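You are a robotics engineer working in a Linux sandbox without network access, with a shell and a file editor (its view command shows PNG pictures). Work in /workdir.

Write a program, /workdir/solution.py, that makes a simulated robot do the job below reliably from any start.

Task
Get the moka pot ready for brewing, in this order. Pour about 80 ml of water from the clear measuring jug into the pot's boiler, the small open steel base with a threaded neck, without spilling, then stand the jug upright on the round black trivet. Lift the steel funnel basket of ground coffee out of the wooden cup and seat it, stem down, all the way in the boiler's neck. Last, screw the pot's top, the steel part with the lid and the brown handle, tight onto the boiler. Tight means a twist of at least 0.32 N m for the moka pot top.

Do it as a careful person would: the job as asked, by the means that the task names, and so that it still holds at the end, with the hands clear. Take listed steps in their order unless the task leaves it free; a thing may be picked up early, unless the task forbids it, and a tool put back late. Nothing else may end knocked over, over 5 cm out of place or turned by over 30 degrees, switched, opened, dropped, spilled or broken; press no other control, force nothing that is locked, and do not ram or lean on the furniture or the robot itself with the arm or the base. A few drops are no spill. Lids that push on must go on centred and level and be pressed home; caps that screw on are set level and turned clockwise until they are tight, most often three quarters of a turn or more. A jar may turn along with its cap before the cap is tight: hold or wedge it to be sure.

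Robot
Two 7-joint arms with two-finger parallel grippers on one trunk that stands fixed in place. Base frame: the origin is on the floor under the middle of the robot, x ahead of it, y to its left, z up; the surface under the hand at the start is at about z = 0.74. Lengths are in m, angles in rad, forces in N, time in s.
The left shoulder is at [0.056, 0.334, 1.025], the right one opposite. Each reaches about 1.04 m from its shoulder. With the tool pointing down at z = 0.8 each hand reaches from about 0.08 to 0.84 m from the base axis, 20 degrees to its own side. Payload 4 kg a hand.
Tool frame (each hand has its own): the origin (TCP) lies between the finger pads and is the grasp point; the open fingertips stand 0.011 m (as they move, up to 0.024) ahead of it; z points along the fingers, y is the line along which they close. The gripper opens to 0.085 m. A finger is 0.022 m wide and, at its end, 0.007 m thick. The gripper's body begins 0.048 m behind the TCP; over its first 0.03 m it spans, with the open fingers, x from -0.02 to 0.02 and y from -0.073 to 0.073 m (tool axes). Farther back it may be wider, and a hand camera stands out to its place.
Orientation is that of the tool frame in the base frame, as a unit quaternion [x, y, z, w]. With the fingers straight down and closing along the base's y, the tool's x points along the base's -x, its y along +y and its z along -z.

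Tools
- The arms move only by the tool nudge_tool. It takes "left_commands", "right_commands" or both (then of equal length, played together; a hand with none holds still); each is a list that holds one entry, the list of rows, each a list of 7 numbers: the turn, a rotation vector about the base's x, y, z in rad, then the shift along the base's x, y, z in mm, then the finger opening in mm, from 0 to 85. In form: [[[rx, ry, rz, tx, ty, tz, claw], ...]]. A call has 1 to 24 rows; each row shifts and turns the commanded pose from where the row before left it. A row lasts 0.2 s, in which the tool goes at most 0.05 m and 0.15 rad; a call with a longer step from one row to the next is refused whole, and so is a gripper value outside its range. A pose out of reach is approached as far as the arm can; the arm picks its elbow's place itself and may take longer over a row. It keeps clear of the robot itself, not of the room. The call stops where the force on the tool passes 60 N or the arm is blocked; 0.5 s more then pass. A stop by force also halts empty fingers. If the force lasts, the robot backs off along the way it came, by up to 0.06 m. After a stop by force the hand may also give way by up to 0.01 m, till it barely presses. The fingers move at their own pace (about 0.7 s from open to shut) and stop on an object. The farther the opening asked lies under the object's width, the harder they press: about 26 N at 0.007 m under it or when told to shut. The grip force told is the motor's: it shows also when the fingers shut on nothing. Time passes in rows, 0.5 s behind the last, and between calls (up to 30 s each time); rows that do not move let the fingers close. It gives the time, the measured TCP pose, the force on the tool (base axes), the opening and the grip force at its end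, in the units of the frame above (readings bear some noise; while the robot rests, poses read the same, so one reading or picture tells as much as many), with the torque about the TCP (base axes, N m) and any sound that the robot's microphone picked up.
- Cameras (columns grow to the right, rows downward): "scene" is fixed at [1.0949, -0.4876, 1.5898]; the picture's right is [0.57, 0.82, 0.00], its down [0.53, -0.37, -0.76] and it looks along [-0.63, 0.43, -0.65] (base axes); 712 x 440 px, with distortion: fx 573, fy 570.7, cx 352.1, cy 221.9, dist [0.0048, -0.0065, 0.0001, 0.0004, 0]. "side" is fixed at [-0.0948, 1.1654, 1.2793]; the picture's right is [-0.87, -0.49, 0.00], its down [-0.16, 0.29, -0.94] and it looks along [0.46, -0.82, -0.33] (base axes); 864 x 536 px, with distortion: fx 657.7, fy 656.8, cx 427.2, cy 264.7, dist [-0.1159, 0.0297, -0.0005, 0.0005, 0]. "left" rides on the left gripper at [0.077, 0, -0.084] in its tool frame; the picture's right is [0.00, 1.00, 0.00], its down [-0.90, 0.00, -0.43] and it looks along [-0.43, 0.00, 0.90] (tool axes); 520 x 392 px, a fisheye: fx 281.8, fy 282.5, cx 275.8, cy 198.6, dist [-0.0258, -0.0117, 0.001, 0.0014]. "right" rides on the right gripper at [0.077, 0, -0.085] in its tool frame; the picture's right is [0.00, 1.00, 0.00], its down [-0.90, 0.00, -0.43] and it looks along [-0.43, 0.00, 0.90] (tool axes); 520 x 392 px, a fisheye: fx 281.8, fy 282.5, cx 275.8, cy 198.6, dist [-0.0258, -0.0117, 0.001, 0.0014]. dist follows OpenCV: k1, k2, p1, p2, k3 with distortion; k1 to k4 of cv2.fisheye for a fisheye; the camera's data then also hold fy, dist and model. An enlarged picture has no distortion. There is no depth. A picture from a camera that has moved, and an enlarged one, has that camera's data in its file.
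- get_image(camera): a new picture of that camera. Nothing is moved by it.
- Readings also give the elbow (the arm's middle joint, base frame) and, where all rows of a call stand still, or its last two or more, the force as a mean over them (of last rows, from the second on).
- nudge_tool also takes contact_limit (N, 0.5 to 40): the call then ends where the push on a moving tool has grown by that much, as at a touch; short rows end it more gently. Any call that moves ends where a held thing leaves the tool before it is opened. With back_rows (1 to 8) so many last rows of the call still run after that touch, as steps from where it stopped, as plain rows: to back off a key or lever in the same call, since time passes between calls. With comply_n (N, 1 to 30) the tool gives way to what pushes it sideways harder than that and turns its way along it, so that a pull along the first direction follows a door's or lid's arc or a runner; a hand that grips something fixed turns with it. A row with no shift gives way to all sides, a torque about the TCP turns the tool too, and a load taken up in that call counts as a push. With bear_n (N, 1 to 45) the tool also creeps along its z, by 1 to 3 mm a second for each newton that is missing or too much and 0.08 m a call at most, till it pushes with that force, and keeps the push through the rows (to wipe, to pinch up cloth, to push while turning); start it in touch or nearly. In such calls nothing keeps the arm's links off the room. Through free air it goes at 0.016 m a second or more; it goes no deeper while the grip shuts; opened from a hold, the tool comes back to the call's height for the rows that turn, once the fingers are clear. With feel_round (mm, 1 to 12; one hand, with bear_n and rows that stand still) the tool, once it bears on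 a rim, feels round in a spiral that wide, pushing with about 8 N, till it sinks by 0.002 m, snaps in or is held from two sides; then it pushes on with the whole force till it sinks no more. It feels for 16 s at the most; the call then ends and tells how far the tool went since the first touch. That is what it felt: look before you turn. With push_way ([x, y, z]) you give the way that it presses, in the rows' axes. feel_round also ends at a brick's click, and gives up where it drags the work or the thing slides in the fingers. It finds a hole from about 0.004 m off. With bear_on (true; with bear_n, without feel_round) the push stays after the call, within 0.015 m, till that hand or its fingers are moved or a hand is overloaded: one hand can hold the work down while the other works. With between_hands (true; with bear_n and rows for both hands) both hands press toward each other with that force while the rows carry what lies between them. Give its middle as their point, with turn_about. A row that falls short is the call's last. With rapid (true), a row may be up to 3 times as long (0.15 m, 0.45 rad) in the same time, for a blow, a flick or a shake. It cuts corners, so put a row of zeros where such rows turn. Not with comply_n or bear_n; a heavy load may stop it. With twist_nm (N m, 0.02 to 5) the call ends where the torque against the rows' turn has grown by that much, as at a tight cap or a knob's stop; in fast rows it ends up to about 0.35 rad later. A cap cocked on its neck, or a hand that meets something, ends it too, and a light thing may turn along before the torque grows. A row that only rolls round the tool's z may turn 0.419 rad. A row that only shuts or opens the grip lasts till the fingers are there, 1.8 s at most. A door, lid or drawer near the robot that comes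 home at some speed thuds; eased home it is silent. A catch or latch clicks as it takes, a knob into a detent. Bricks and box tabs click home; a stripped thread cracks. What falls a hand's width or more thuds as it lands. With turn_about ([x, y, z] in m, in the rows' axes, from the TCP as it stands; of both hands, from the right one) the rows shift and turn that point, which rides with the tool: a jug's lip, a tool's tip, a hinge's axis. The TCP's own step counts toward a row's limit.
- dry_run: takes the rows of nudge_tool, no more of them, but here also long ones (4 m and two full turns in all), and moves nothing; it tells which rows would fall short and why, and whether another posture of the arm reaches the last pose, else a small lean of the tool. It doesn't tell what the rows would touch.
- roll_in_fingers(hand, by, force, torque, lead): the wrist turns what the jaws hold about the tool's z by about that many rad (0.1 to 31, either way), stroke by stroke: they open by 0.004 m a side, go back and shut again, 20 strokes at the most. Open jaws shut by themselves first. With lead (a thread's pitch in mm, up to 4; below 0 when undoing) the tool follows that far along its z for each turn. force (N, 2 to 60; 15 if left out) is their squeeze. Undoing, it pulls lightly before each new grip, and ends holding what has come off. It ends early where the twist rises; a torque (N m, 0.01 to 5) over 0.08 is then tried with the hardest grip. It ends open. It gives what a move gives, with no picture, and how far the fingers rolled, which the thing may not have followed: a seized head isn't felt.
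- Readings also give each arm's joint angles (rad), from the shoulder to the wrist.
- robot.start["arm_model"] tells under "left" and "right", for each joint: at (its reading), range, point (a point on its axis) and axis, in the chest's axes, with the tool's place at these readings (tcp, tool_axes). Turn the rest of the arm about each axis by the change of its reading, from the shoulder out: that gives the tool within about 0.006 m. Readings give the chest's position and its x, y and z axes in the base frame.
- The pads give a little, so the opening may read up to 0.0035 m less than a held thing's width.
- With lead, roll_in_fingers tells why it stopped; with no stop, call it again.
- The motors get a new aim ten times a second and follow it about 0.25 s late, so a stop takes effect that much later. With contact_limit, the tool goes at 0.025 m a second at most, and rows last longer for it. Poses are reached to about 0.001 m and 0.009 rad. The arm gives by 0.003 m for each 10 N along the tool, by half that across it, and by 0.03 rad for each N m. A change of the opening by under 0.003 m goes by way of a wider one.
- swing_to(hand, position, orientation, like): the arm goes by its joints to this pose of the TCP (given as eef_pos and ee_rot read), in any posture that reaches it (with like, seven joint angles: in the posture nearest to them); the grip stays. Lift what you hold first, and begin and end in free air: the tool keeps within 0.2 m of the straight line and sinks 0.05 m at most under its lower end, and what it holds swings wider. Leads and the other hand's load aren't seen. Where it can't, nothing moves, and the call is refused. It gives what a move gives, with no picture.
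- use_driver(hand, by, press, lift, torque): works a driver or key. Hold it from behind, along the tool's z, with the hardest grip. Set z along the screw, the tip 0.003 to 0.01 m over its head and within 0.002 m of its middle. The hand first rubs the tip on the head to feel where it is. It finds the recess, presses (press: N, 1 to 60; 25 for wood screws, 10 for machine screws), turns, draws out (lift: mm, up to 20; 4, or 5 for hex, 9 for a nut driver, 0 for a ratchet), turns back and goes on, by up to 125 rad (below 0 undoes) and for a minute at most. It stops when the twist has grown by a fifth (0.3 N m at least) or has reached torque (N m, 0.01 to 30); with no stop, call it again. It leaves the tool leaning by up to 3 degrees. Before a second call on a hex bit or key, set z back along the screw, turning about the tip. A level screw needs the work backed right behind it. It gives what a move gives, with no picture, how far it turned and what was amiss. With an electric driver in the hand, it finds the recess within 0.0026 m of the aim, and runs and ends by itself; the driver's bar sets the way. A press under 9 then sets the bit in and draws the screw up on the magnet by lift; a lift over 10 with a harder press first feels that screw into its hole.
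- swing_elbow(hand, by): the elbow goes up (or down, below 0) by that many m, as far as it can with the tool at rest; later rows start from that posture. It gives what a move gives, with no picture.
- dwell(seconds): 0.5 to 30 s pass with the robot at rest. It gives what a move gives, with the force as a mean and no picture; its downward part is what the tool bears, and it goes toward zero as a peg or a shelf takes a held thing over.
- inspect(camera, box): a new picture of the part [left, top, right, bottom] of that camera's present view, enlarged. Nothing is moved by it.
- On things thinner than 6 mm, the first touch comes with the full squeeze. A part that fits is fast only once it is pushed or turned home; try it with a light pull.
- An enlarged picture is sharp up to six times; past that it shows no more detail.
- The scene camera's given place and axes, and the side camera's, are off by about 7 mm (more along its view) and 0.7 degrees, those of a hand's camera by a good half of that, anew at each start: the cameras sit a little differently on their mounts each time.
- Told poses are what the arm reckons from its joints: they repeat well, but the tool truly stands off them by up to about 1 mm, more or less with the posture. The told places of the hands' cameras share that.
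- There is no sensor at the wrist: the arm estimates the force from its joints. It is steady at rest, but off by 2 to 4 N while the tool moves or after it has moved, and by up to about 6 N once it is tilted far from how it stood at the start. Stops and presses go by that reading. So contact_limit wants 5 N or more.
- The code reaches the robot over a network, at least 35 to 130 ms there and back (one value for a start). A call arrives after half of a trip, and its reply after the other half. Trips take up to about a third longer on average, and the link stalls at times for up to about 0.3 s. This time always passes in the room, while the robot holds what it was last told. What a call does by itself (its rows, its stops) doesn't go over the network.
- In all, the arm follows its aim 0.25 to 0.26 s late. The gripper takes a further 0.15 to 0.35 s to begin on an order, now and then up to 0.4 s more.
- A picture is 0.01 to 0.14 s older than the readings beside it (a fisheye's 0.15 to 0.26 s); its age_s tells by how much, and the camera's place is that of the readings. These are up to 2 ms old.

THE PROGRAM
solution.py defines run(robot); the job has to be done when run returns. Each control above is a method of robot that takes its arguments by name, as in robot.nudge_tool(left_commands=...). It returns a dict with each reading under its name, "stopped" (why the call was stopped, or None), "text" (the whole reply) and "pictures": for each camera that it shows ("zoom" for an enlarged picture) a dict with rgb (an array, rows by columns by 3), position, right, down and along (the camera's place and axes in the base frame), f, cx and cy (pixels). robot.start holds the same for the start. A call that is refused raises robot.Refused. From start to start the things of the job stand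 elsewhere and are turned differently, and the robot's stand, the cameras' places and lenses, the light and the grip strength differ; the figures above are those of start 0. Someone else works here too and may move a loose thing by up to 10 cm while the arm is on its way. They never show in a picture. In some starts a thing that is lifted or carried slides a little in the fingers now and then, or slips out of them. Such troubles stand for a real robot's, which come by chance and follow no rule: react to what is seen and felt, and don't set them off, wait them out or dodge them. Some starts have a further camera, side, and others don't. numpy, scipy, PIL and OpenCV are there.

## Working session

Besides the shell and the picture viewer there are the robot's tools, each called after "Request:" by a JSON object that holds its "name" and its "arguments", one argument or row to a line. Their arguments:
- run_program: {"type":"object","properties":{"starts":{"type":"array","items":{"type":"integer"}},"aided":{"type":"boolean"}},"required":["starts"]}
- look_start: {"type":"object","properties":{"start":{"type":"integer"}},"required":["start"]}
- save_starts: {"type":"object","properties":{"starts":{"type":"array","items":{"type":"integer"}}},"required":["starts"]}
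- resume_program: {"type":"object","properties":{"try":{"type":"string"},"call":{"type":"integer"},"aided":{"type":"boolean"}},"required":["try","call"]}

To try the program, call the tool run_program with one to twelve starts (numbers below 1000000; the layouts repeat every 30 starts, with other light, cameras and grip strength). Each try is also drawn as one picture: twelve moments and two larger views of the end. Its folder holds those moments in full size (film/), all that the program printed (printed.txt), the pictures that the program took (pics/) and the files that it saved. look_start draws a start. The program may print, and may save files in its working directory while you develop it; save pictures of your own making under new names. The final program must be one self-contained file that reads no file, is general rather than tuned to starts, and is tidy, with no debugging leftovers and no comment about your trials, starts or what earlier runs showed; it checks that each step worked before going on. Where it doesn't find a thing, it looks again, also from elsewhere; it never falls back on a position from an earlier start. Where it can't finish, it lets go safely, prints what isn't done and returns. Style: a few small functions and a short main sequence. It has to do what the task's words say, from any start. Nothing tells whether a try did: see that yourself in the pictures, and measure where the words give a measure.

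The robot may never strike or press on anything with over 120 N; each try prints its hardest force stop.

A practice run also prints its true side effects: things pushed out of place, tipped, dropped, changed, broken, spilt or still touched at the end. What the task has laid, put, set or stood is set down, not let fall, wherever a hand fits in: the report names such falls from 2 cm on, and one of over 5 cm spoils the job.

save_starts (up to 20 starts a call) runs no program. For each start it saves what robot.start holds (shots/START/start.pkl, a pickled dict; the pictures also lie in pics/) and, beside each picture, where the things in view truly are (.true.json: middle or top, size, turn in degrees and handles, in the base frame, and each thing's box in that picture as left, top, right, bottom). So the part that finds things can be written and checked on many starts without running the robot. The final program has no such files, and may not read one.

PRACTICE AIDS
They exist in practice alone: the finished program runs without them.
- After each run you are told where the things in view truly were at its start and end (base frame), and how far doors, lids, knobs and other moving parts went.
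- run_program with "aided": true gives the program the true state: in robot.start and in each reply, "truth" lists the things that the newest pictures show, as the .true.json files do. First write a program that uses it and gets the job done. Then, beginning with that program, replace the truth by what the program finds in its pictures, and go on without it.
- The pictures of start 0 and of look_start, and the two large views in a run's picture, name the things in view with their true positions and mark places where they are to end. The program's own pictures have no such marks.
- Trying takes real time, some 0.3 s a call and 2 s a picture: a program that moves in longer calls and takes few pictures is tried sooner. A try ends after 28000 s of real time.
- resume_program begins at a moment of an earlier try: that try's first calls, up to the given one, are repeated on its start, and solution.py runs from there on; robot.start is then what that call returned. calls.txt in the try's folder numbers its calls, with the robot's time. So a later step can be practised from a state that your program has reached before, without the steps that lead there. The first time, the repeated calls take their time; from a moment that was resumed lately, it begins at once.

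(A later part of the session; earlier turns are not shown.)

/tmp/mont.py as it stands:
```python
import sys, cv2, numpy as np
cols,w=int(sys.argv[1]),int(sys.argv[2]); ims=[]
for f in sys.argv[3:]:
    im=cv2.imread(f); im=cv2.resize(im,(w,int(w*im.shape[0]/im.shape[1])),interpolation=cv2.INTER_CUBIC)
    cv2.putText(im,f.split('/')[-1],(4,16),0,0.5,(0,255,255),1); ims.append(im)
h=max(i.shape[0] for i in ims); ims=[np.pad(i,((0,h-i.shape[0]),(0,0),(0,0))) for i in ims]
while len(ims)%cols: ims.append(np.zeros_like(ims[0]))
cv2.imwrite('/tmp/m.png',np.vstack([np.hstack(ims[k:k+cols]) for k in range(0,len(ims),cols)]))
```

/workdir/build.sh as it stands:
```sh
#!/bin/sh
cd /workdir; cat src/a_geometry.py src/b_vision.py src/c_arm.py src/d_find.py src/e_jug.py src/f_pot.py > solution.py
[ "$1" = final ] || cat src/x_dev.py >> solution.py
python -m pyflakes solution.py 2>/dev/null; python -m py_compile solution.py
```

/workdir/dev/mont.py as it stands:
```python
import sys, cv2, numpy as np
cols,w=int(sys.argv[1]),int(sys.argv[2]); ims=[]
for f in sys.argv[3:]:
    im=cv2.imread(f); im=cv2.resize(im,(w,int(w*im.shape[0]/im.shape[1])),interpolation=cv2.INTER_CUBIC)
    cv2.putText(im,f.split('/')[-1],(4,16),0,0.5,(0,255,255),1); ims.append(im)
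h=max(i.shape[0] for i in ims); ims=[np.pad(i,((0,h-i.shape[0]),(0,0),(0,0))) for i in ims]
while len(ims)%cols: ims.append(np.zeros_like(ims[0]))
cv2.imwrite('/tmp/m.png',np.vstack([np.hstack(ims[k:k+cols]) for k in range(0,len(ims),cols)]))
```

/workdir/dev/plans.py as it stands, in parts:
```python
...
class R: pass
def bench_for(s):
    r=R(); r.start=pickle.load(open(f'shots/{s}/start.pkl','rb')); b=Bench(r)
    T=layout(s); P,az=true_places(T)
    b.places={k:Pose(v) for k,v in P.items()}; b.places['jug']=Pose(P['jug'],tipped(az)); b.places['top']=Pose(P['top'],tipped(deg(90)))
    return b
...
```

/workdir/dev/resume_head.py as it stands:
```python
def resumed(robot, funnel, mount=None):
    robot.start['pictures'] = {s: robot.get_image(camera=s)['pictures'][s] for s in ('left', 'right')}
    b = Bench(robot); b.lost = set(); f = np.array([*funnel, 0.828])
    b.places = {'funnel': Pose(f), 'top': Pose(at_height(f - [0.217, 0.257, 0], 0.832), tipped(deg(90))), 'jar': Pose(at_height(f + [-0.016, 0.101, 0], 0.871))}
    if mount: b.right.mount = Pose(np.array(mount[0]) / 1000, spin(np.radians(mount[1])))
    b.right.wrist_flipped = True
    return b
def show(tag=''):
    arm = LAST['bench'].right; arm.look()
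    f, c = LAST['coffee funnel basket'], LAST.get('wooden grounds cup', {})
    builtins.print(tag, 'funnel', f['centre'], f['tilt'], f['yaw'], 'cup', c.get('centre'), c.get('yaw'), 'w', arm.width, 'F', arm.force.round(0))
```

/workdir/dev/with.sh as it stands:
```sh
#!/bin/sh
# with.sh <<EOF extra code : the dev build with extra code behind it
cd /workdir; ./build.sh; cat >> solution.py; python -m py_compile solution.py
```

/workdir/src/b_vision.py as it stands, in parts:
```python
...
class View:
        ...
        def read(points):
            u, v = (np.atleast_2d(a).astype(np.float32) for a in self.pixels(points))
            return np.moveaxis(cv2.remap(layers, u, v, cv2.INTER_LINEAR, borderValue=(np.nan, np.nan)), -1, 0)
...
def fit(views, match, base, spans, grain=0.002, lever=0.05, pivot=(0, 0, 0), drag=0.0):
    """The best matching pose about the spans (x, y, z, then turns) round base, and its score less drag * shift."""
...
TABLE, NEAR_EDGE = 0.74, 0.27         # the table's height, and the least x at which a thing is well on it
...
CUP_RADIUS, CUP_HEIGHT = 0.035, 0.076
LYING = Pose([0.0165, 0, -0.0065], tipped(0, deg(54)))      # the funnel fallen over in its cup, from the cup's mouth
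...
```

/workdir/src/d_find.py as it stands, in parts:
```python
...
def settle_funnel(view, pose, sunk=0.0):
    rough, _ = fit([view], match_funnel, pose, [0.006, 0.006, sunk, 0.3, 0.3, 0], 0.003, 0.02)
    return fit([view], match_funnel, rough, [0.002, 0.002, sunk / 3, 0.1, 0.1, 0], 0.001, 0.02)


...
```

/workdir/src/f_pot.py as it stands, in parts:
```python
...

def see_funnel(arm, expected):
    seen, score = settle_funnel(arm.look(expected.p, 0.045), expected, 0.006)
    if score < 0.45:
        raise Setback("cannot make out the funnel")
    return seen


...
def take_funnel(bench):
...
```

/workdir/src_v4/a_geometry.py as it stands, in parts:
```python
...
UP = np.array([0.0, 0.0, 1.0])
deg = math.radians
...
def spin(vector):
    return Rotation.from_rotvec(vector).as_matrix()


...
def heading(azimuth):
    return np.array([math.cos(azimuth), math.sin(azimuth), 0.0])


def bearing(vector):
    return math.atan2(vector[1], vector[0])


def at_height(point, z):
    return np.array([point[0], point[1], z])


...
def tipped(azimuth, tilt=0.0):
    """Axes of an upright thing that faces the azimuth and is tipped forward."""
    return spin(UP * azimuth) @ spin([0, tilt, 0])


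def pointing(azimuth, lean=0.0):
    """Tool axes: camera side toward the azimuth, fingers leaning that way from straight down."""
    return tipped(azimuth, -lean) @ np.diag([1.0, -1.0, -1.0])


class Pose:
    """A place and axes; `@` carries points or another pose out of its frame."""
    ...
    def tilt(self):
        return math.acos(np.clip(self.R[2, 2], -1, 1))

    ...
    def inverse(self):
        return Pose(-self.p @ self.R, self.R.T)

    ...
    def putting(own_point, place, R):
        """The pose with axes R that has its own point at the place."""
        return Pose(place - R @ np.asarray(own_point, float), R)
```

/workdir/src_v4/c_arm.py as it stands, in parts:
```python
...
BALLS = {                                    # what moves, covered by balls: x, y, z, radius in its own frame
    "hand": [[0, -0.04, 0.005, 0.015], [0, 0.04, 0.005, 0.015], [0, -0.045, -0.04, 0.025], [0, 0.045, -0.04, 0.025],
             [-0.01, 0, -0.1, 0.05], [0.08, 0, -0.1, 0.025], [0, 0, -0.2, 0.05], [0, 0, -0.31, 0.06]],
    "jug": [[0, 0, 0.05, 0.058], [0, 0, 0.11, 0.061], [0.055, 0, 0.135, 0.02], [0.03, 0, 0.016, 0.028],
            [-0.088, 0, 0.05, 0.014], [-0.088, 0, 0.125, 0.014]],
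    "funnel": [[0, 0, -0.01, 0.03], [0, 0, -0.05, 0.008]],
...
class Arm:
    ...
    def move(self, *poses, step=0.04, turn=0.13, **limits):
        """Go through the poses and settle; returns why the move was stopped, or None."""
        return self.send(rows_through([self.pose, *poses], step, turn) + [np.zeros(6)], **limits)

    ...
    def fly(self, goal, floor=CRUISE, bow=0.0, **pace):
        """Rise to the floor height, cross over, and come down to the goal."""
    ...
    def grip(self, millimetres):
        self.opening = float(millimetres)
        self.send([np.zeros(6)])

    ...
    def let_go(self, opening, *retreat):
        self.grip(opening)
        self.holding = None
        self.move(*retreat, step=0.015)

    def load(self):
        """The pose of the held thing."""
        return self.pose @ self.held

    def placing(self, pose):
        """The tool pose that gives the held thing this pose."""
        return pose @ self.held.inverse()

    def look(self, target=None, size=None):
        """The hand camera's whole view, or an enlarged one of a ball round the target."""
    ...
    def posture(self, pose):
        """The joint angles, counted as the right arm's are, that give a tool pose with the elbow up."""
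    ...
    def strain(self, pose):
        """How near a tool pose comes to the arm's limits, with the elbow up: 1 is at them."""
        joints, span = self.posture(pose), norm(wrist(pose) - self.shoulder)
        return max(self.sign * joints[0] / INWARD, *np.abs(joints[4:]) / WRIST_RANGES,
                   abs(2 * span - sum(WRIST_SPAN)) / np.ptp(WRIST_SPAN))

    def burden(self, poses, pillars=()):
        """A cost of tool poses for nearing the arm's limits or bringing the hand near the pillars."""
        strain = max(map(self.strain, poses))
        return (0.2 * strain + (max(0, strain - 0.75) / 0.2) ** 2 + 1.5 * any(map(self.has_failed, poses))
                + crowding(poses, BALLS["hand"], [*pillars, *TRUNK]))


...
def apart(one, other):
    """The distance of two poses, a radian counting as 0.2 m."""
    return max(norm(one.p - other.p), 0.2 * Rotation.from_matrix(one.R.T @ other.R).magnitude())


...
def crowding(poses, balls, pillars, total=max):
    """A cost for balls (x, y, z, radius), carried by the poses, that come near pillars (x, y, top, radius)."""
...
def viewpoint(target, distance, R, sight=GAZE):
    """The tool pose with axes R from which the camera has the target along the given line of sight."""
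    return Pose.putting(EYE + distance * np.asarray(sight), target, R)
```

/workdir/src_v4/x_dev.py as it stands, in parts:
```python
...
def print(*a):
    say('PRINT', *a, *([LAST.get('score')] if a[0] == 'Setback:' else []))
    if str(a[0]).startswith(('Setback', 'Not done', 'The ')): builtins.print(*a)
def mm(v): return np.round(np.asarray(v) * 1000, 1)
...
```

View /tmp/m.png

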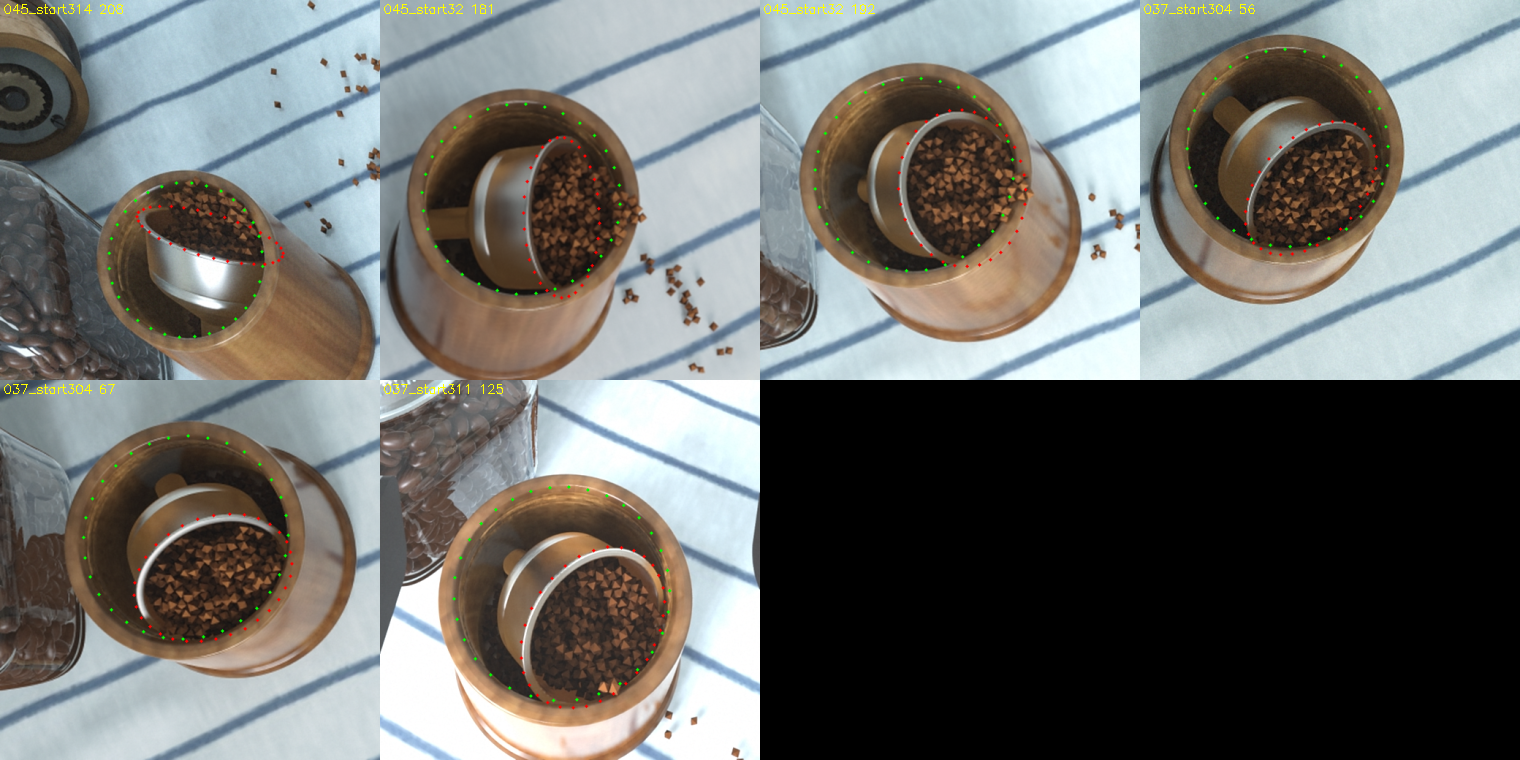

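```bash
cd /workdir; cat dev/g1.py | head -40; cat > /tmp/lip.py <<'EOF'
ON_TIPS = np.array([-0.005, 0, 0.018])
STANDING = Pose([0.011, 0, 0.012], tipped(0, deg(13)))
def lip_plans(bench, cup):
    arm, pillars = bench.right, bench.pillars("funnel")
    lying = cup @ LYING
    def cost(choice):
        at, side, slant, cant = np.radians(choice)
        grasp = pose(choice)
        return (arm.burden([grasp], pillars) + 0.3 * crowding([grasp], BALLS["hand"][2:], [[*cup.p, 0.04]])
                + (cant / 0.5) ** 2 + (at / 1.0) ** 2 + ((slant - 0.75) / 0.5) ** 2 + 6 * max(0, 0.55 + arm.posture(grasp)[5]))
    def pose(choice):
        at, side, slant, cant = np.radians(choice)
        return lying @ Pose.putting(ON_TIPS, -0.026 * heading(at), tipped(at + side) @ spin([cant, 0, 0]) @ pointing(0, slant))
    choices = [(at, side, slant, cant) for at in range(-45, 46, 15) for side in (-90, 90) for slant in (25, 35, 45, 55, 65) for cant in (-30, -15, 0, 15, 30)]
    best = min(choices, key=cost)
    return best, cost(best), pose(best)
EOF
```

```text
from plans2 import *
for s in (0,5,10,22):
    b=bench_for(s); R=b.right; R.wrist_flipped=True
    print(s,b.places['funnel'].p, b.places.get('jar').p)
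    for d,t in [(30,12)]+[(d,20) for d in range(-180,180,30)]:
        f=Pose(b.places['funnel'].p,tipped(deg(d),deg(t))); g=funnel_grasp(b,f); o,a,l=f.R[:,2]@g.R
        R.holding,R.held='funnel',g.inverse()@f; place(R,g+UP*0.058); faz,lo=plan_funnel(b,b.places['boiler'])
        print(f'  dir {d:4d} tilt {t} way {math.degrees(bearing(g.R[:,2])):4.0f} lean {180-math.degrees(g.tilt()):3.0f} askew {a*57.3:5.1f} slant {math.degrees(math.atan2(o,-l)):3.0f} burden {R.burden([g],b.pillars("funnel")):.2f}',R.posture(g)[4:].round(1), f'-> {math.degrees(faz):3.0f}', bring(b,R,lo)); R.holding=None
```

```bash
cd /workdir; cat > dev/g2.py <<'EOF'
from plans2 import *
exec(open('/tmp/lip.py').read())
seen=set()
for s in range(30):
    b=bench_for(s); R=b.right; R.wrist_flipped=True
    c=at_height(b.places['funnel'].p-[0.009,0.006,0],0.816); key=tuple(np.round(c[:2]/0.05))
    if key in seen or key not in ((15,2),(17,2),(16,3),(17,3)): continue
    seen.add(key); print(s,c)
    for B in range(-180,180,30):
        cup=Pose(c,tipped(deg(B))); best,cost,g=lip_plans(b,cup)
        R.held=g.inverse()@cup@LYING
        ups=[R.placing(Pose(c,tipped(deg(D)))@STANDING@Pose(R=tipped(deg(a)))) for D in (30,) for a in range(0,360,10)]
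        u=min(ups,key=lambda p:R.burden([p],b.pillars('funnel'))+6*max(0,0.55+R.posture(p)[5])+3*apart(p,g))
        print(f' B {B:5d}',best,f'cost {cost:.2f} way {math.degrees(bearing(g.R[:,2])):4.0f} lean {180-math.degrees(g.tilt()):3.0f} strain {R.strain(g):.2f}',R.posture(g)[4:].round(1),f'| up way {math.degrees(bearing(u.R[:,2])):4.0f} lean {180-math.degrees(u.tilt()):3.0f} strain {R.strain(u):.2f}',R.posture(u)[4:].round(1), f'turn {apart(u,g)/0.2*57:.0f}')
EOF
python dev/g2.py
```

```text
0 [0.838 0.101 0.816]
 B  -180 (0, -90, 45, 0) cost 0.71 way   51 lean  65 strain 0.58 [ 1.2 -0.5  0.2] | up way   30 lean  32 strain 1.07 [-0.   1.1  0.1] turn 84
 B  -150 (-15, -90, 35, 0) cost 0.85 way   66 lean  69 strain 0.80 [ 1.6 -0.8 -0.1] | up way   22 lean  22 strain 1.30 [ 0.   1.3 -0.1] turn 100
 B  -120 (0, 90, 45, 0) cost 0.85 way    9 lean  65 strain 0.56 [-1.1 -0.5 -0.3] | up way   92 lean  38 strain 1.40 [ 2.5 -1.5 -2.1] turn 119
 B   -90 (15, 90, 35, 0) cost 0.78 way   54 lean  69 strain 0.59 [ 1.1 -0.7 -1.8] | up way   67 lean  24 strain 1.34 [-0.3  1.4  0.5] turn 69
 B   -60 (15, 90, 45, -15) cost 0.95 way   67 lean  67 strain 0.83 [ 1.7 -0.8 -1.9] | up way   81 lean  38 strain 1.23 [ 2.6 -1.4 -1.9] turn 63
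 B   -30 (-15, 90, 65, -15) cost 2.76 way   69 lean  59 strain 0.94 [ 2.  -0.9 -2.4] | up way   62 lean  55 strain 0.80 [ 2.  -0.7 -1.4] turn 50
 B     0 (-30, 90, 65, -30) cost 10.56 way   83 lean  43 strain 1.31 [ 2.4 -1.3 -2.4] | up way   60 lean  57 strain 0.74 [ 1.8 -0.6 -1. ] turn 43
 B    30 (-30, 90, 65, -30) cost 28.35 way  113 lean  43 strain 1.77 [ 2.4 -1.7 -2. ] | up way   60 lean  57 strain 0.74 [ 1.8 -0.6 -1. ] turn 45
 B    60 (45, -90, 65, -15) cost 18.61 way  -30 lean  46 strain 1.39 [-2.4 -1.4 -3.1] | up way   51 lean  54 strain 0.82 [ 2.1 -0.5 -1.6] turn 60
 B    90 (45, -90, 65, -15) cost 4.52 way    0 lean  46 strain 0.98 [-2.5 -0.8 -2.8] | up way   51 lean  54 strain 0.82 [ 2.1 -0.5 -1.6] turn 50
 B   120 (0, -90, 55, 0) cost 1.58 way    0 lean  70 strain 0.68 [-1.3 -0.7  1.9] | up way   42 lean  42 strain 0.91 [ 2.8 -0.6 -2.6] turn 57
 B   150 (-15, -90, 45, 0) cost 0.66 way   15 lean  74 strain 0.45 [-0.6 -0.7  1.3] | up way   23 lean  32 strain 1.06 [ 0.1  1.1 -0.1] turn 62
4 [0.738 0.101 0.816]
 B  -180 (0, -90, 45, 0) cost 0.65 way   51 lean  65 strain 0.33 [ 0.8 -0.7  0.7] | up way   92 lean  38 strain 1.18 [ 2.5 -1.5 -2.1] turn 65
 B  -150 (-15, -90, 45, 0) cost 0.68 way   75 lean  74 strain 0.55 [ 1.4 -1.1  0.2] | up way   98 lean  39 strain 1.26 [ 2.5 -1.5 -2.1] turn 69
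 B  -120 (0, 90, 45, 0) cost 0.68 way    9 lean  65 strain 0.47 [-1.  -0.7 -0.6] | up way   92 lean  38 strain 0.99 [ 2.5 -1.3 -2. ] turn 119
 B   -90 (0, 90, 45, 0) cost 0.66 way   39 lean  65 strain 0.41 [ 0.3 -0.6 -1.3] | up way   92 lean  38 strain 0.99 [ 2.5 -1.3 -2. ] turn 93
 B   -60 (15, 90, 45, 0) cost 0.68 way   75 lean  74 strain 0.56 [ 1.4 -1.1 -1.7] | up way   98 lean  39 strain 1.06 [ 2.5 -1.5 -2.1] turn 63
 B   -30 (0, 90, 55, -15) cost 1.01 way   84 lean  64 strain 0.77 [ 1.8 -1.1 -1.9] | up way   65 lean  45 strain 0.69 [ 2.1 -0.6 -1.5] turn 48
 B     0 (-30, 90, 65, -30) cost 3.21 way   83 lean  43 strain 0.90 [ 2.4 -1.1 -2.2] | up way   60 lean  57 strain 0.44 [ 1.3 -0.6 -0.5] turn 43
 B    30 (-30, 90, 65, -30) cost 11.55 way  113 lean  43 strain 1.36 [ 2.4 -1.7 -2. ] | up way   71 lean  58 strain 0.53 [ 1.6 -0.8 -0.6] turn 42
 B    60 (45, -90, 65, -15) cost 11.16 way  -30 lean  46 strain 1.09 [-2.4 -1.4  3.1] | up way   62 lean  55 strain 0.56 [ 1.7 -0.6 -1.1] turn 67
 B    90 (30, -90, 65, 0) cost 3.65 way   -5 lean  52 strain 0.81 [-1.9 -0.7  2.5] | up way   64 lean  54 strain 0.59 [ 1.8 -0.6 -1.4] turn 59
 B   120 (15, -90, 55, 0) cost 1.44 way    7 lean  59 strain 0.65 [-1.3 -0.6  2. ] | up way   60 lean  43 strain 0.75 [ 2.3 -0.6 -2. ] turn 57
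 B   150 (-15, -90, 45, 0) cost 0.66 way   15 lean  74 strain 0.46 [-0.6 -0.9  1.2] | up way   98 lean  39 strain 1.26 [ 2.5 -1.5 -2.1] turn 75
13 [0.838 0.151 0.816]
 B  -180 (0, -90, 45, 15) cost 0.85 way   58 lean  57 strain 0.82 [ 1.9 -0.6 -0.8] | up way  -15 lean  37 strain 1.29 [-2.6 -1.3  2. ] turn 119
 B  -150 (-15, -90, 25, 0) cost 1.07 way   57 lean  64 strain 0.75 [ 1.5 -0.6 -0.1] | up way   20 lean  12 strain 1.64 [ 0.   1.5 -0.1] turn 100
 B  -120 (0, 90, 45, 0) cost 0.85 way    9 lean  65 strain 0.70 [-1.3 -0.5 -0.1] | up way   92 lean  38 strain 1.47 [ 2.5 -1.4 -2.2] turn 119
 B   -90 (15, 90, 35, 0) cost 0.79 way   54 lean  69 strain 0.66 [ 1.1 -0.6 -1.8] | up way   67 lean  24 strain 1.43 [-0.3  1.4  0.4] turn 69
 B   -60 (15, 90, 45, -15) cost 1.25 way   67 lean  67 strain 0.88 [ 1.7 -0.8 -2. ] | up way   81 lean  38 strain 1.30 [ 2.6 -1.3 -1.9] turn 63
 B   -30 (0, 90, 65, -30) cost 3.32 way   71 lean  67 strain 0.97 [ 1.8 -0.9 -1.9] | up way   60 lean  57 strain 0.82 [ 1.9 -0.6 -1.2] turn 48
 B     0 (-30, 90, 65, -30) cost 12.59 way   83 lean  43 strain 1.38 [ 2.5 -1.3 -2.4] | up way   60 lean  57 strain 0.82 [ 1.9 -0.6 -1.2] turn 43
 B    30 (-30, 90, 65, -30) cost 31.73 way  113 lean  43 strain 1.83 [ 2.4 -1.7 -2. ] | up way   60 lean  57 strain 0.82 [ 1.9 -0.6 -1.2] turn 45
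 B    60 (45, -90, 65, -15) cost 23.96 way  -30 lean  46 strain 1.54 [-2.4 -1.4 -3.1] | up way    5 lean  54 strain 0.88 [-2.2 -0.6  2.2] turn 43
 B    90 (45, -90, 65, -15) cost 6.59 way    0 lean  46 strain 1.12 [-2.6 -1.  -2.6] | up way   51 lean  54 strain 0.90 [ 2.3 -0.5 -1.8] turn 50
 B   120 (0, -90, 55, 0) cost 1.76 way    0 lean  70 strain 0.83 [-1.5 -0.7  2.2] | up way   18 lean  42 strain 0.97 [-2.8 -0.7  2.8] turn 55
 B   150 (-15, -90, 45, 0) cost 0.69 way   15 lean  74 strain 0.58 [-0.7 -0.7  1.5] | up way   23 lean  32 strain 1.17 [ 0.1  1.1 -0.1] turn 62
14 [0.788 0.151 0.816]
 B  -180 (-15, -90, 35, 0) cost 0.69 way   36 lean  69 strain 0.35 [ 0.1 -0.6  0.9] | up way   38 lean  22 strain 1.24 [-0.   1.3  0.1] turn 74
 B  -150 (-15, -90, 35, 0) cost 0.75 way   66 lean  69 strain 0.65 [ 1.4 -0.8  0.1] | up way   38 lean  22 strain 1.24 [-0.   1.3  0.1] turn 93
 B  -120 (0, 90, 45, 0) cost 0.69 way    9 lean  65 strain 0.54 [-1.2 -0.6 -0.3] | up way   92 lean  38 strain 1.27 [ 2.5 -1.4 -2.2] turn 119
 B   -90 (15, 90, 35, 0) cost 0.76 way   54 lean  69 strain 0.52 [ 0.9 -0.6 -1.6] | up way   67 lean  24 strain 1.25 [-0.2  1.4  0.4] turn 69
 B   -60 (0, 90, 45, 0) cost 0.73 way   69 lean  65 strain 0.74 [ 1.6 -0.8 -2.2] | up way   92 lean  38 strain 1.27 [ 2.5 -1.4 -2.2] turn 69
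 B   -30 (-15, 90, 65, -15) cost 1.86 way   69 lean  59 strain 0.80 [ 1.9 -0.7 -2.2] | up way   62 lean  55 strain 0.68 [ 1.8 -0.5 -1.3] turn 50
 B     0 (-30, 90, 65, -30) cost 7.25 way   83 lean  43 strain 1.18 [ 2.5 -1.3 -2.5] | up way   71 lean  58 strain 0.75 [ 1.8 -0.7 -0.9] turn 46
 B    30 (-30, 90, 65, -30) cost 21.74 way  113 lean  43 strain 1.63 [ 2.4 -1.7 -2. ] | up way   71 lean  58 strain 0.75 [ 1.8 -0.7 -0.9] turn 42
 B    60 (45, -90, 65, -15) cost 18.63 way  -30 lean  46 strain 1.39 [-2.4 -1.4  3.1] | up way   62 lean  55 strain 0.83 [ 2.  -0.6 -1.5] turn 67
 B    90 (45, -90, 65, -15) cost 4.28 way    0 lean  46 strain 0.96 [-2.4 -0.8 -2.9] | up way   62 lean  55 strain 0.83 [ 2.  -0.6 -1.5] turn 54
 B   120 (15, -90, 55, 0) cost 1.49 way    7 lean  59 strain 0.78 [-1.6 -0.6  2.4] | up way   48 lean  43 strain 0.87 [ 2.7 -0.6 -2.5] turn 55
 B   150 (-15, -90, 45, 0) cost 0.66 way   15 lean  74 strain 0.46 [-0.7 -0.8  1.4] | up way   37 lean  32 strain 1.00 [-0.1  0.9  0.1] turn 61
```

```bash
cd /workdir; sed -i 's/for D in (30,)/for D in (-150,)/; s/range(-180,180,30)/(120,150,-180,-150,-135,-120,-105,-90,-60,-30)/; s/((15,2),(17,2),(16,3),(17,3))/((15,2),(17,3))/' dev/g2.py; sed -i 's/for slant in (25, 35, 45, 55, 65)/for slant in (40, 50, 60)/' /tmp/lip.py; python dev/g2.py
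```

```text
4 [0.738 0.101 0.816]
 B   120 (15, -90, 50, 0) cost 1.38 way    1 lean  57 strain 0.73 [-1.6 -0.6  2.2] | up way   43 lean  63 strain 0.28 [ 0.6 -0.6 -0.3] turn 55
 B   150 (0, -90, 40, 0) cost 0.66 way   16 lean  63 strain 0.52 [-0.8 -0.6  1.6] | up way   62 lean  51 strain 0.61 [ 1.9 -0.6 -1.2] turn 48
 B  -180 (0, -90, 40, 0) cost 0.62 way   46 lean  63 strain 0.29 [ 0.6 -0.6  0.8] | up way   71 lean  49 strain 0.68 [ 2.1 -0.8 -1.3] turn 45
 B  -150 (-15, -90, 40, 0) cost 0.65 way   71 lean  72 strain 0.47 [ 1.3 -1.   0.2] | up way   75 lean  48 strain 0.73 [ 2.1 -0.8 -1.3] turn 45
 B  -135 (0, 90, 40, 0) cost 0.70 way   -1 lean  63 strain 0.51 [-1.4 -0.8 -0.3] | up way   71 lean  49 strain 0.62 [ 1.9 -0.7 -1.1] turn 130
 B  -120 (0, 90, 40, 0) cost 0.65 way   14 lean  63 strain 0.44 [-0.8 -0.6 -0.7] | up way   71 lean  49 strain 0.62 [ 1.9 -0.7 -1.1] turn 118
 B  -105 (0, 90, 40, 0) cost 0.63 way   29 lean  63 strain 0.36 [-0.1 -0.6 -1.1] | up way   71 lean  49 strain 0.62 [ 1.9 -0.7 -1.1] turn 106
 B   -90 (0, 90, 40, 0) cost 0.65 way   44 lean  63 strain 0.47 [ 0.5 -0.6 -1.4] | up way   71 lean  49 strain 0.62 [ 1.9 -0.7 -1.1] turn 95
 B   -60 (15, 90, 40, 0) cost 0.69 way   79 lean  72 strain 0.64 [ 1.6 -1.1 -1.9] | up way   66 lean  50 strain 0.58 [ 1.8 -0.6 -1. ] turn 65
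 B   -30 (0, 90, 50, -15) cost 1.18 way   88 lean  60 strain 0.86 [ 2.  -1.1 -2.1] | up way   45 lean  64 strain 0.33 [ 0.5 -0.7  0.2] turn 61
13 [0.838 0.151 0.816]
 B   120 (0, -90, 60, 0) cost 1.70 way    5 lean  73 strain 0.75 [-1.2 -0.7  1.9] | up way   21 lean  73 strain 0.49 [-0.4 -0.6  0.2] turn 57
 B   150 (-15, -90, 40, 0) cost 0.71 way   11 lean  72 strain 0.64 [-1.  -0.6  1.7] | up way    2 lean  51 strain 0.82 [-2.2 -0.6  1.6] turn 72
 B  -180 (0, -90, 50, 0) cost 0.81 way   56 lean  68 strain 0.70 [ 1.3 -0.6  0.1] | up way   56 lean  62 strain 0.78 [ 1.7 -0.5 -1.2] turn 54
 B  -150 (-15, -90, 40, 0) cost 1.57 way   71 lean  72 strain 0.93 [ 1.6 -0.9 -0.3] | up way   50 lean  52 strain 0.83 [ 2.2 -0.5 -1.9] turn 63
 B  -135 (0, 90, 40, 0) cost 1.02 way   -1 lean  63 strain 0.85 [-1.8 -0.7  0.2] | up way   62 lean  51 strain 0.83 [ 2.2 -0.6 -1.6] turn 121
 B  -120 (0, 90, 50, 0) cost 0.84 way    4 lean  68 strain 0.75 [-1.4 -0.6 -0. ] | up way   65 lean  60 strain 0.76 [ 1.7 -0.7 -1.2] turn 109
 B  -105 (15, 90, 50, 0) cost 0.78 way   26 lean  77 strain 0.50 [-0.3 -0.7 -0.8] | up way   60 lean  61 strain 0.70 [ 1.6 -0.6 -1.1] turn 81
 B   -90 (0, 90, 60, 0) cost 1.14 way   25 lean  73 strain 0.53 [-0.3 -0.6 -0.8] | up way   39 lean  73 strain 0.48 [ 0.3 -0.6 -0.1] turn 65
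 B   -60 (0, 90, 50, -15) cost 0.98 way   58 lean  60 strain 0.81 [ 1.8 -0.6 -2.3] | up way   63 lean  62 strain 0.71 [ 1.6 -0.6 -0.7] turn 77
 B   -30 (0, 90, 60, -30) cost 3.84 way   73 lean  63 strain 1.03 [ 2.  -1.  -2.2] | up way   34 lean  77 strain 0.44 [ 0.  -0.7  0.6] turn 61
```

```bash
cd /workdir; cat > /tmp/exp.py <<'EOF'
ON_TIPS = np.array([-0.005, 0, 0.018])
STANDING = Pose([0.011, 0, 0.012], tipped(0, deg(13)))
def slant_burden(bench, pose):
    arm = bench.right
    return arm.burden([pose], bench.pillars("funnel")) + 6 * max(0, 0.55 + arm.posture(pose)[5])
def lip_grasp(bench, cup):
    def pose(at, side, slant, cant):
        return cup @ LYING @ Pose.putting(ON_TIPS, -0.027 * heading(at), tipped(at + side) @ spin([cant, 0, 0]) @ pointing(0, slant))
    def cost(choice):
        at, side, slant, cant = choice
        return (slant_burden(bench, pose(*choice)) + 0.3 * crowding([pose(*choice)], BALLS["hand"][2:], [[*cup.p, 0.04]])
                + (cant / 0.5) ** 2 + at ** 2 + ((slant - 0.8) / 0.5) ** 2)
    choices = np.radians([(at, side, slant, cant) for at in range(-45, 46, 15) for side in (-90, 90) for slant in (40, 50, 60) for cant in (-30, -15, 0, 15, 30)])
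    best = min(choices, key=cost); builtins.print('choice', np.degrees(best), round(cost(best), 2))
    return pose(*best)
def look_in(bench):
    arm, cup = bench.right, at_height(bench.places["funnel"].p, TABLE + CUP_HEIGHT)
    way = bearing(cup - arm.shoulder) + deg(25)
    arm.fly(viewpoint(cup, 0.24, pointing(way, deg(50))), floor=0.9)
    seen, score = fit([arm.look(cup, 0.07)], match_lying_funnel, Pose(cup), [0.026, 0.026, 0, 0, 0, math.pi], lever=0.02)
    builtins.print('seen', round(score, 2), seen.p, round(math.degrees(bearing(seen.R[:, 0]))))
    return seen
def see(arm, tag):
    seen, score = settle_funnel(arm.look(arm.load().p, 0.045), arm.load(), 0.006)
    builtins.print(tag, 'score', round(score, 2), 'tilt', round(math.degrees(seen.tilt())), 'expected', round(math.degrees(arm.load().tilt())), mm(seen.p - arm.load().p), 'centre', seen @ [0, 0, -0.029])
    if score > 0.4: arm.held = arm.pose.inverse() @ seen
    show(tag)
def stand_up(b):
    arm = b.right
    cup = look_in(b); show()
    grasp, axis = lip_grasp(b, cup), (cup @ LYING).R[:, 2]
    arm.opening = 18.0
    arm.fly(grasp + 0.02 * axis + 0.01 * UP, floor=0.9, step=0.02); show('before')
    builtins.print(arm.move(grasp + 0.01 * axis, grasp, step=0.004, contact_limit=12)); show('at')
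    arm.grip(0); arm.held = arm.pose.inverse() @ cup @ LYING; see(arm, 'pinched')
    def standing():
        return min((arm.placing(cup @ Pose(R=tipped(way)) @ STANDING @ Pose(R=tipped(turn)))
                    for way in np.radians(np.arange(0, 360, 30)) for turn in np.radians(np.arange(0, 360, 15))),
                   key=lambda pose: slant_burden(b, pose) + 10 * apart(pose, arm.pose))
    up = standing()
    builtins.print('up way', math.degrees(bearing(up.R[:, 2])), 'lean', 180 - math.degrees(up.tilt()), 'D', math.degrees(bearing((up @ arm.held).R[:, 2])))
    builtins.print(arm.move(arm.pose + 0.028 * UP, step=0.006)); show('lifted')
    builtins.print(arm.move(up + 0.025 * UP, step=0.006, turn=0.07)); see(arm, 'righted')
    up = standing()
    builtins.print(arm.move(up + 0.012 * UP, up + 0.001 * UP, step=0.003, turn=0.06, contact_limit=10)); show('down')
    arm.let_go(14, arm.pose + 0.05 * UP); show('left')
def _run(robot):
    b = resumed(robot, (0.746, 0.107), ([-3.3, -0.1, 1.8], [0.02, -0.2, 0.09])); arm = b.right
    arm.grip(85)
    stand_up(b)
    take_funnel(b); show('taken')
EOF
cat dev/resume_head.py /tmp/exp.py | dev/with.sh
```

```text
(no output)
```

Request:
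{"name": "resume_program", "arguments": {
  "try": "037_start304",
  "call": 45,
  "aided": true
}}

```text
start 304: the program ran to its end; ended at 139 s after 43 calls; force stops 0; side effects: moka basket is still touched; picture: runs/047_start304/film.png
truly, at the start (base frame, m): measuring jug middle [0.378, -0.146, 0.812], turned 171.0 degrees; moka boiler middle [0.32, 0.078, 0.771], turned 41.0 degrees; trivet top [0.317, 0.404, 0.754], turned 149.0 degrees; coffee funnel basket middle [0.742, 0.104, 0.8], turned -33.0 degrees; moka boiler neck top [0.318, 0.076, 0.746], turned 168.0 degrees; moka pot lid middle [0.53, -0.15, 0.836], turned to -0.0 degrees (shut 0.0, open 112.0); moka pot top middle [0.53, -0.131, 0.787], turned -90.0 degrees; steel measuring spoon middle [0.537, -0.332, 0.743], turned 75.0 degrees; jar lid middle [0.731, 0.208, 0.863], turned 8.0 degrees; trivet middle [0.317, 0.404, 0.747], turned 149.0 degrees; tall tumbler middle [0.71, -0.31, 0.798], turned -90.0 degrees; coffee bean jar middle [0.731, 0.208, 0.805], turned 8.0 degrees
truly, at the end (base frame, m): measuring jug middle [0.378, -0.146, 0.812], turned 171.0 degrees; moka boiler middle [0.32, 0.078, 0.771], turned 41.0 degrees; trivet top [0.317, 0.404, 0.754], turned 149.0 degrees; coffee funnel basket middle [0.735, 0.105, 0.858], turned -62.0 degrees; moka boiler neck top [0.318, 0.076, 0.746], turned 168.0 degrees; jar lid middle [0.731, 0.208, 0.863], turned 8.0 degrees; wooden grounds cup middle [0.737, 0.101, 0.778], turned -70.0 degrees; coffee bean jar middle [0.731, 0.208, 0.805], turned 8.0 degrees; striped tea towel middle [0.784, 0.079, 0.741], its own corners [[0.493, 0.147, 0.741], [0.64, -0.181, 0.741], [1.084, 0.022, 0.741], [0.8,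 0.202, 0.741]], 92% lying open; coffee mill head middle [0.864, 0.233, 0.784], turned 130.0 degrees; mill crank middle [0.955, 0.216, 0.76], turned to -0.0 degrees (shut 0.0, open 360.0); moka pot lid middle [0.53, -0.15, 0.836], turned to -0.0 degrees (shut 0.0, open 112.0); moka pot top middle [0.53, -0.131, 0.787], turned -90.0 degrees; lid middle [1.03, -0.16, 0.873], turned -102.0 degrees; chocolate syrup bottle middle [1.03, -0.16, 0.809], turned -102.0 degrees; tall tumbler middle [0.71, -0.31, 0.798], turned -90.0 degrees
truly, parts that move: moka pot lid turns from 0 (shut) to 112 (open) degrees: -0 at the start, -0 to -0 on the way, -0 at the end; mill crank turns from 0 (shut) to 360 (open) degrees: -0 at the start, -0 to -0 on the way, -0 at the end
seen 0.69 [0.7354 0.1016 0.816 ] -142
 funnel [0.742, 0.106, 0.792] 55 -41.0 cup [0.737, 0.101, 0.778] -70.0 w 0.0853 F [ 1.  0. -0.]
choice [-15. -90.  40.   0.] 0.74
before funnel [0.742, 0.106, 0.792] 55 -41.0 cup [0.737, 0.101, 0.778] -70.0 w 0.0184 F [ 0. -1.  1.]
None
at funnel [0.742, 0.106, 0.792] 55 -41.0 cup [0.737, 0.101, 0.778] -70.0 w 0.0184 F [ 1. -0.  1.]
pinched score 0.18 tilt 30 expected 54 [-15.9  -4.5   7.7] centre [0.7207 0.0846 0.792 ]
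pinched funnel [0.743, 0.105, 0.793] 52 -40.0 cup [0.737, 0.101, 0.778] -70.0 w 0.0047 F [0. 1. 0.]
up way 74.95541682684335 lean 50.155560543495454 D -141.80705429487878
None
lifted funnel [0.744, 0.105, 0.822] 53 -40.0 cup [0.737, 0.101, 0.778] -70.0 w 0.0047 F [ 1.  1. -2.]
None
righted score 0.44 tilt 24 expected 13 [-1.4  5.2 -5.1] centre [0.7344 0.093  0.8209]
righted funnel [0.734, 0.097, 0.824] 12 -62.0 cup [0.737, 0.101, 0.778] -70.0 w 0.0047 F [0. 1. 0.]
None
down funnel [0.734, 0.109, 0.804] 13 -74.0 cup [0.737, 0.101, 0.778] -70.0 w 0.0047 F [ 2.  2. -0.]
left funnel [0.736, 0.104, 0.8] 24 -62.0 cup [0.737, 0.101, 0.778] -70.0 w 0.014 F [ 1. -1. -2.]
taken funnel [0.735, 0.105, 0.858] 24 -62.0 cup [0.737, 0.101, 0.778] -70.0 w 0.054 F [ 2.  1. -0.]
```

```bash
cd /workdir; P=runs/047_start304/pics; ls $P | grep png | tr '\n' ' '; python dev/mont.py 4 400 $(ls $P/*.png | sed -n '5,16p')
```

```text
059_left.png 060_right.png 065_zoom.png 066_right.png 070_right.png 072_right.png 074_zoom.png 075_right.png 078_right.png 080_zoom.png 081_right.png 084_right.png 087_right.png 092_zoom.png 096_zoom.png 097_right.png 098_zoom.png 102_zoom.png 106_zoom.png 107_right.png 
```

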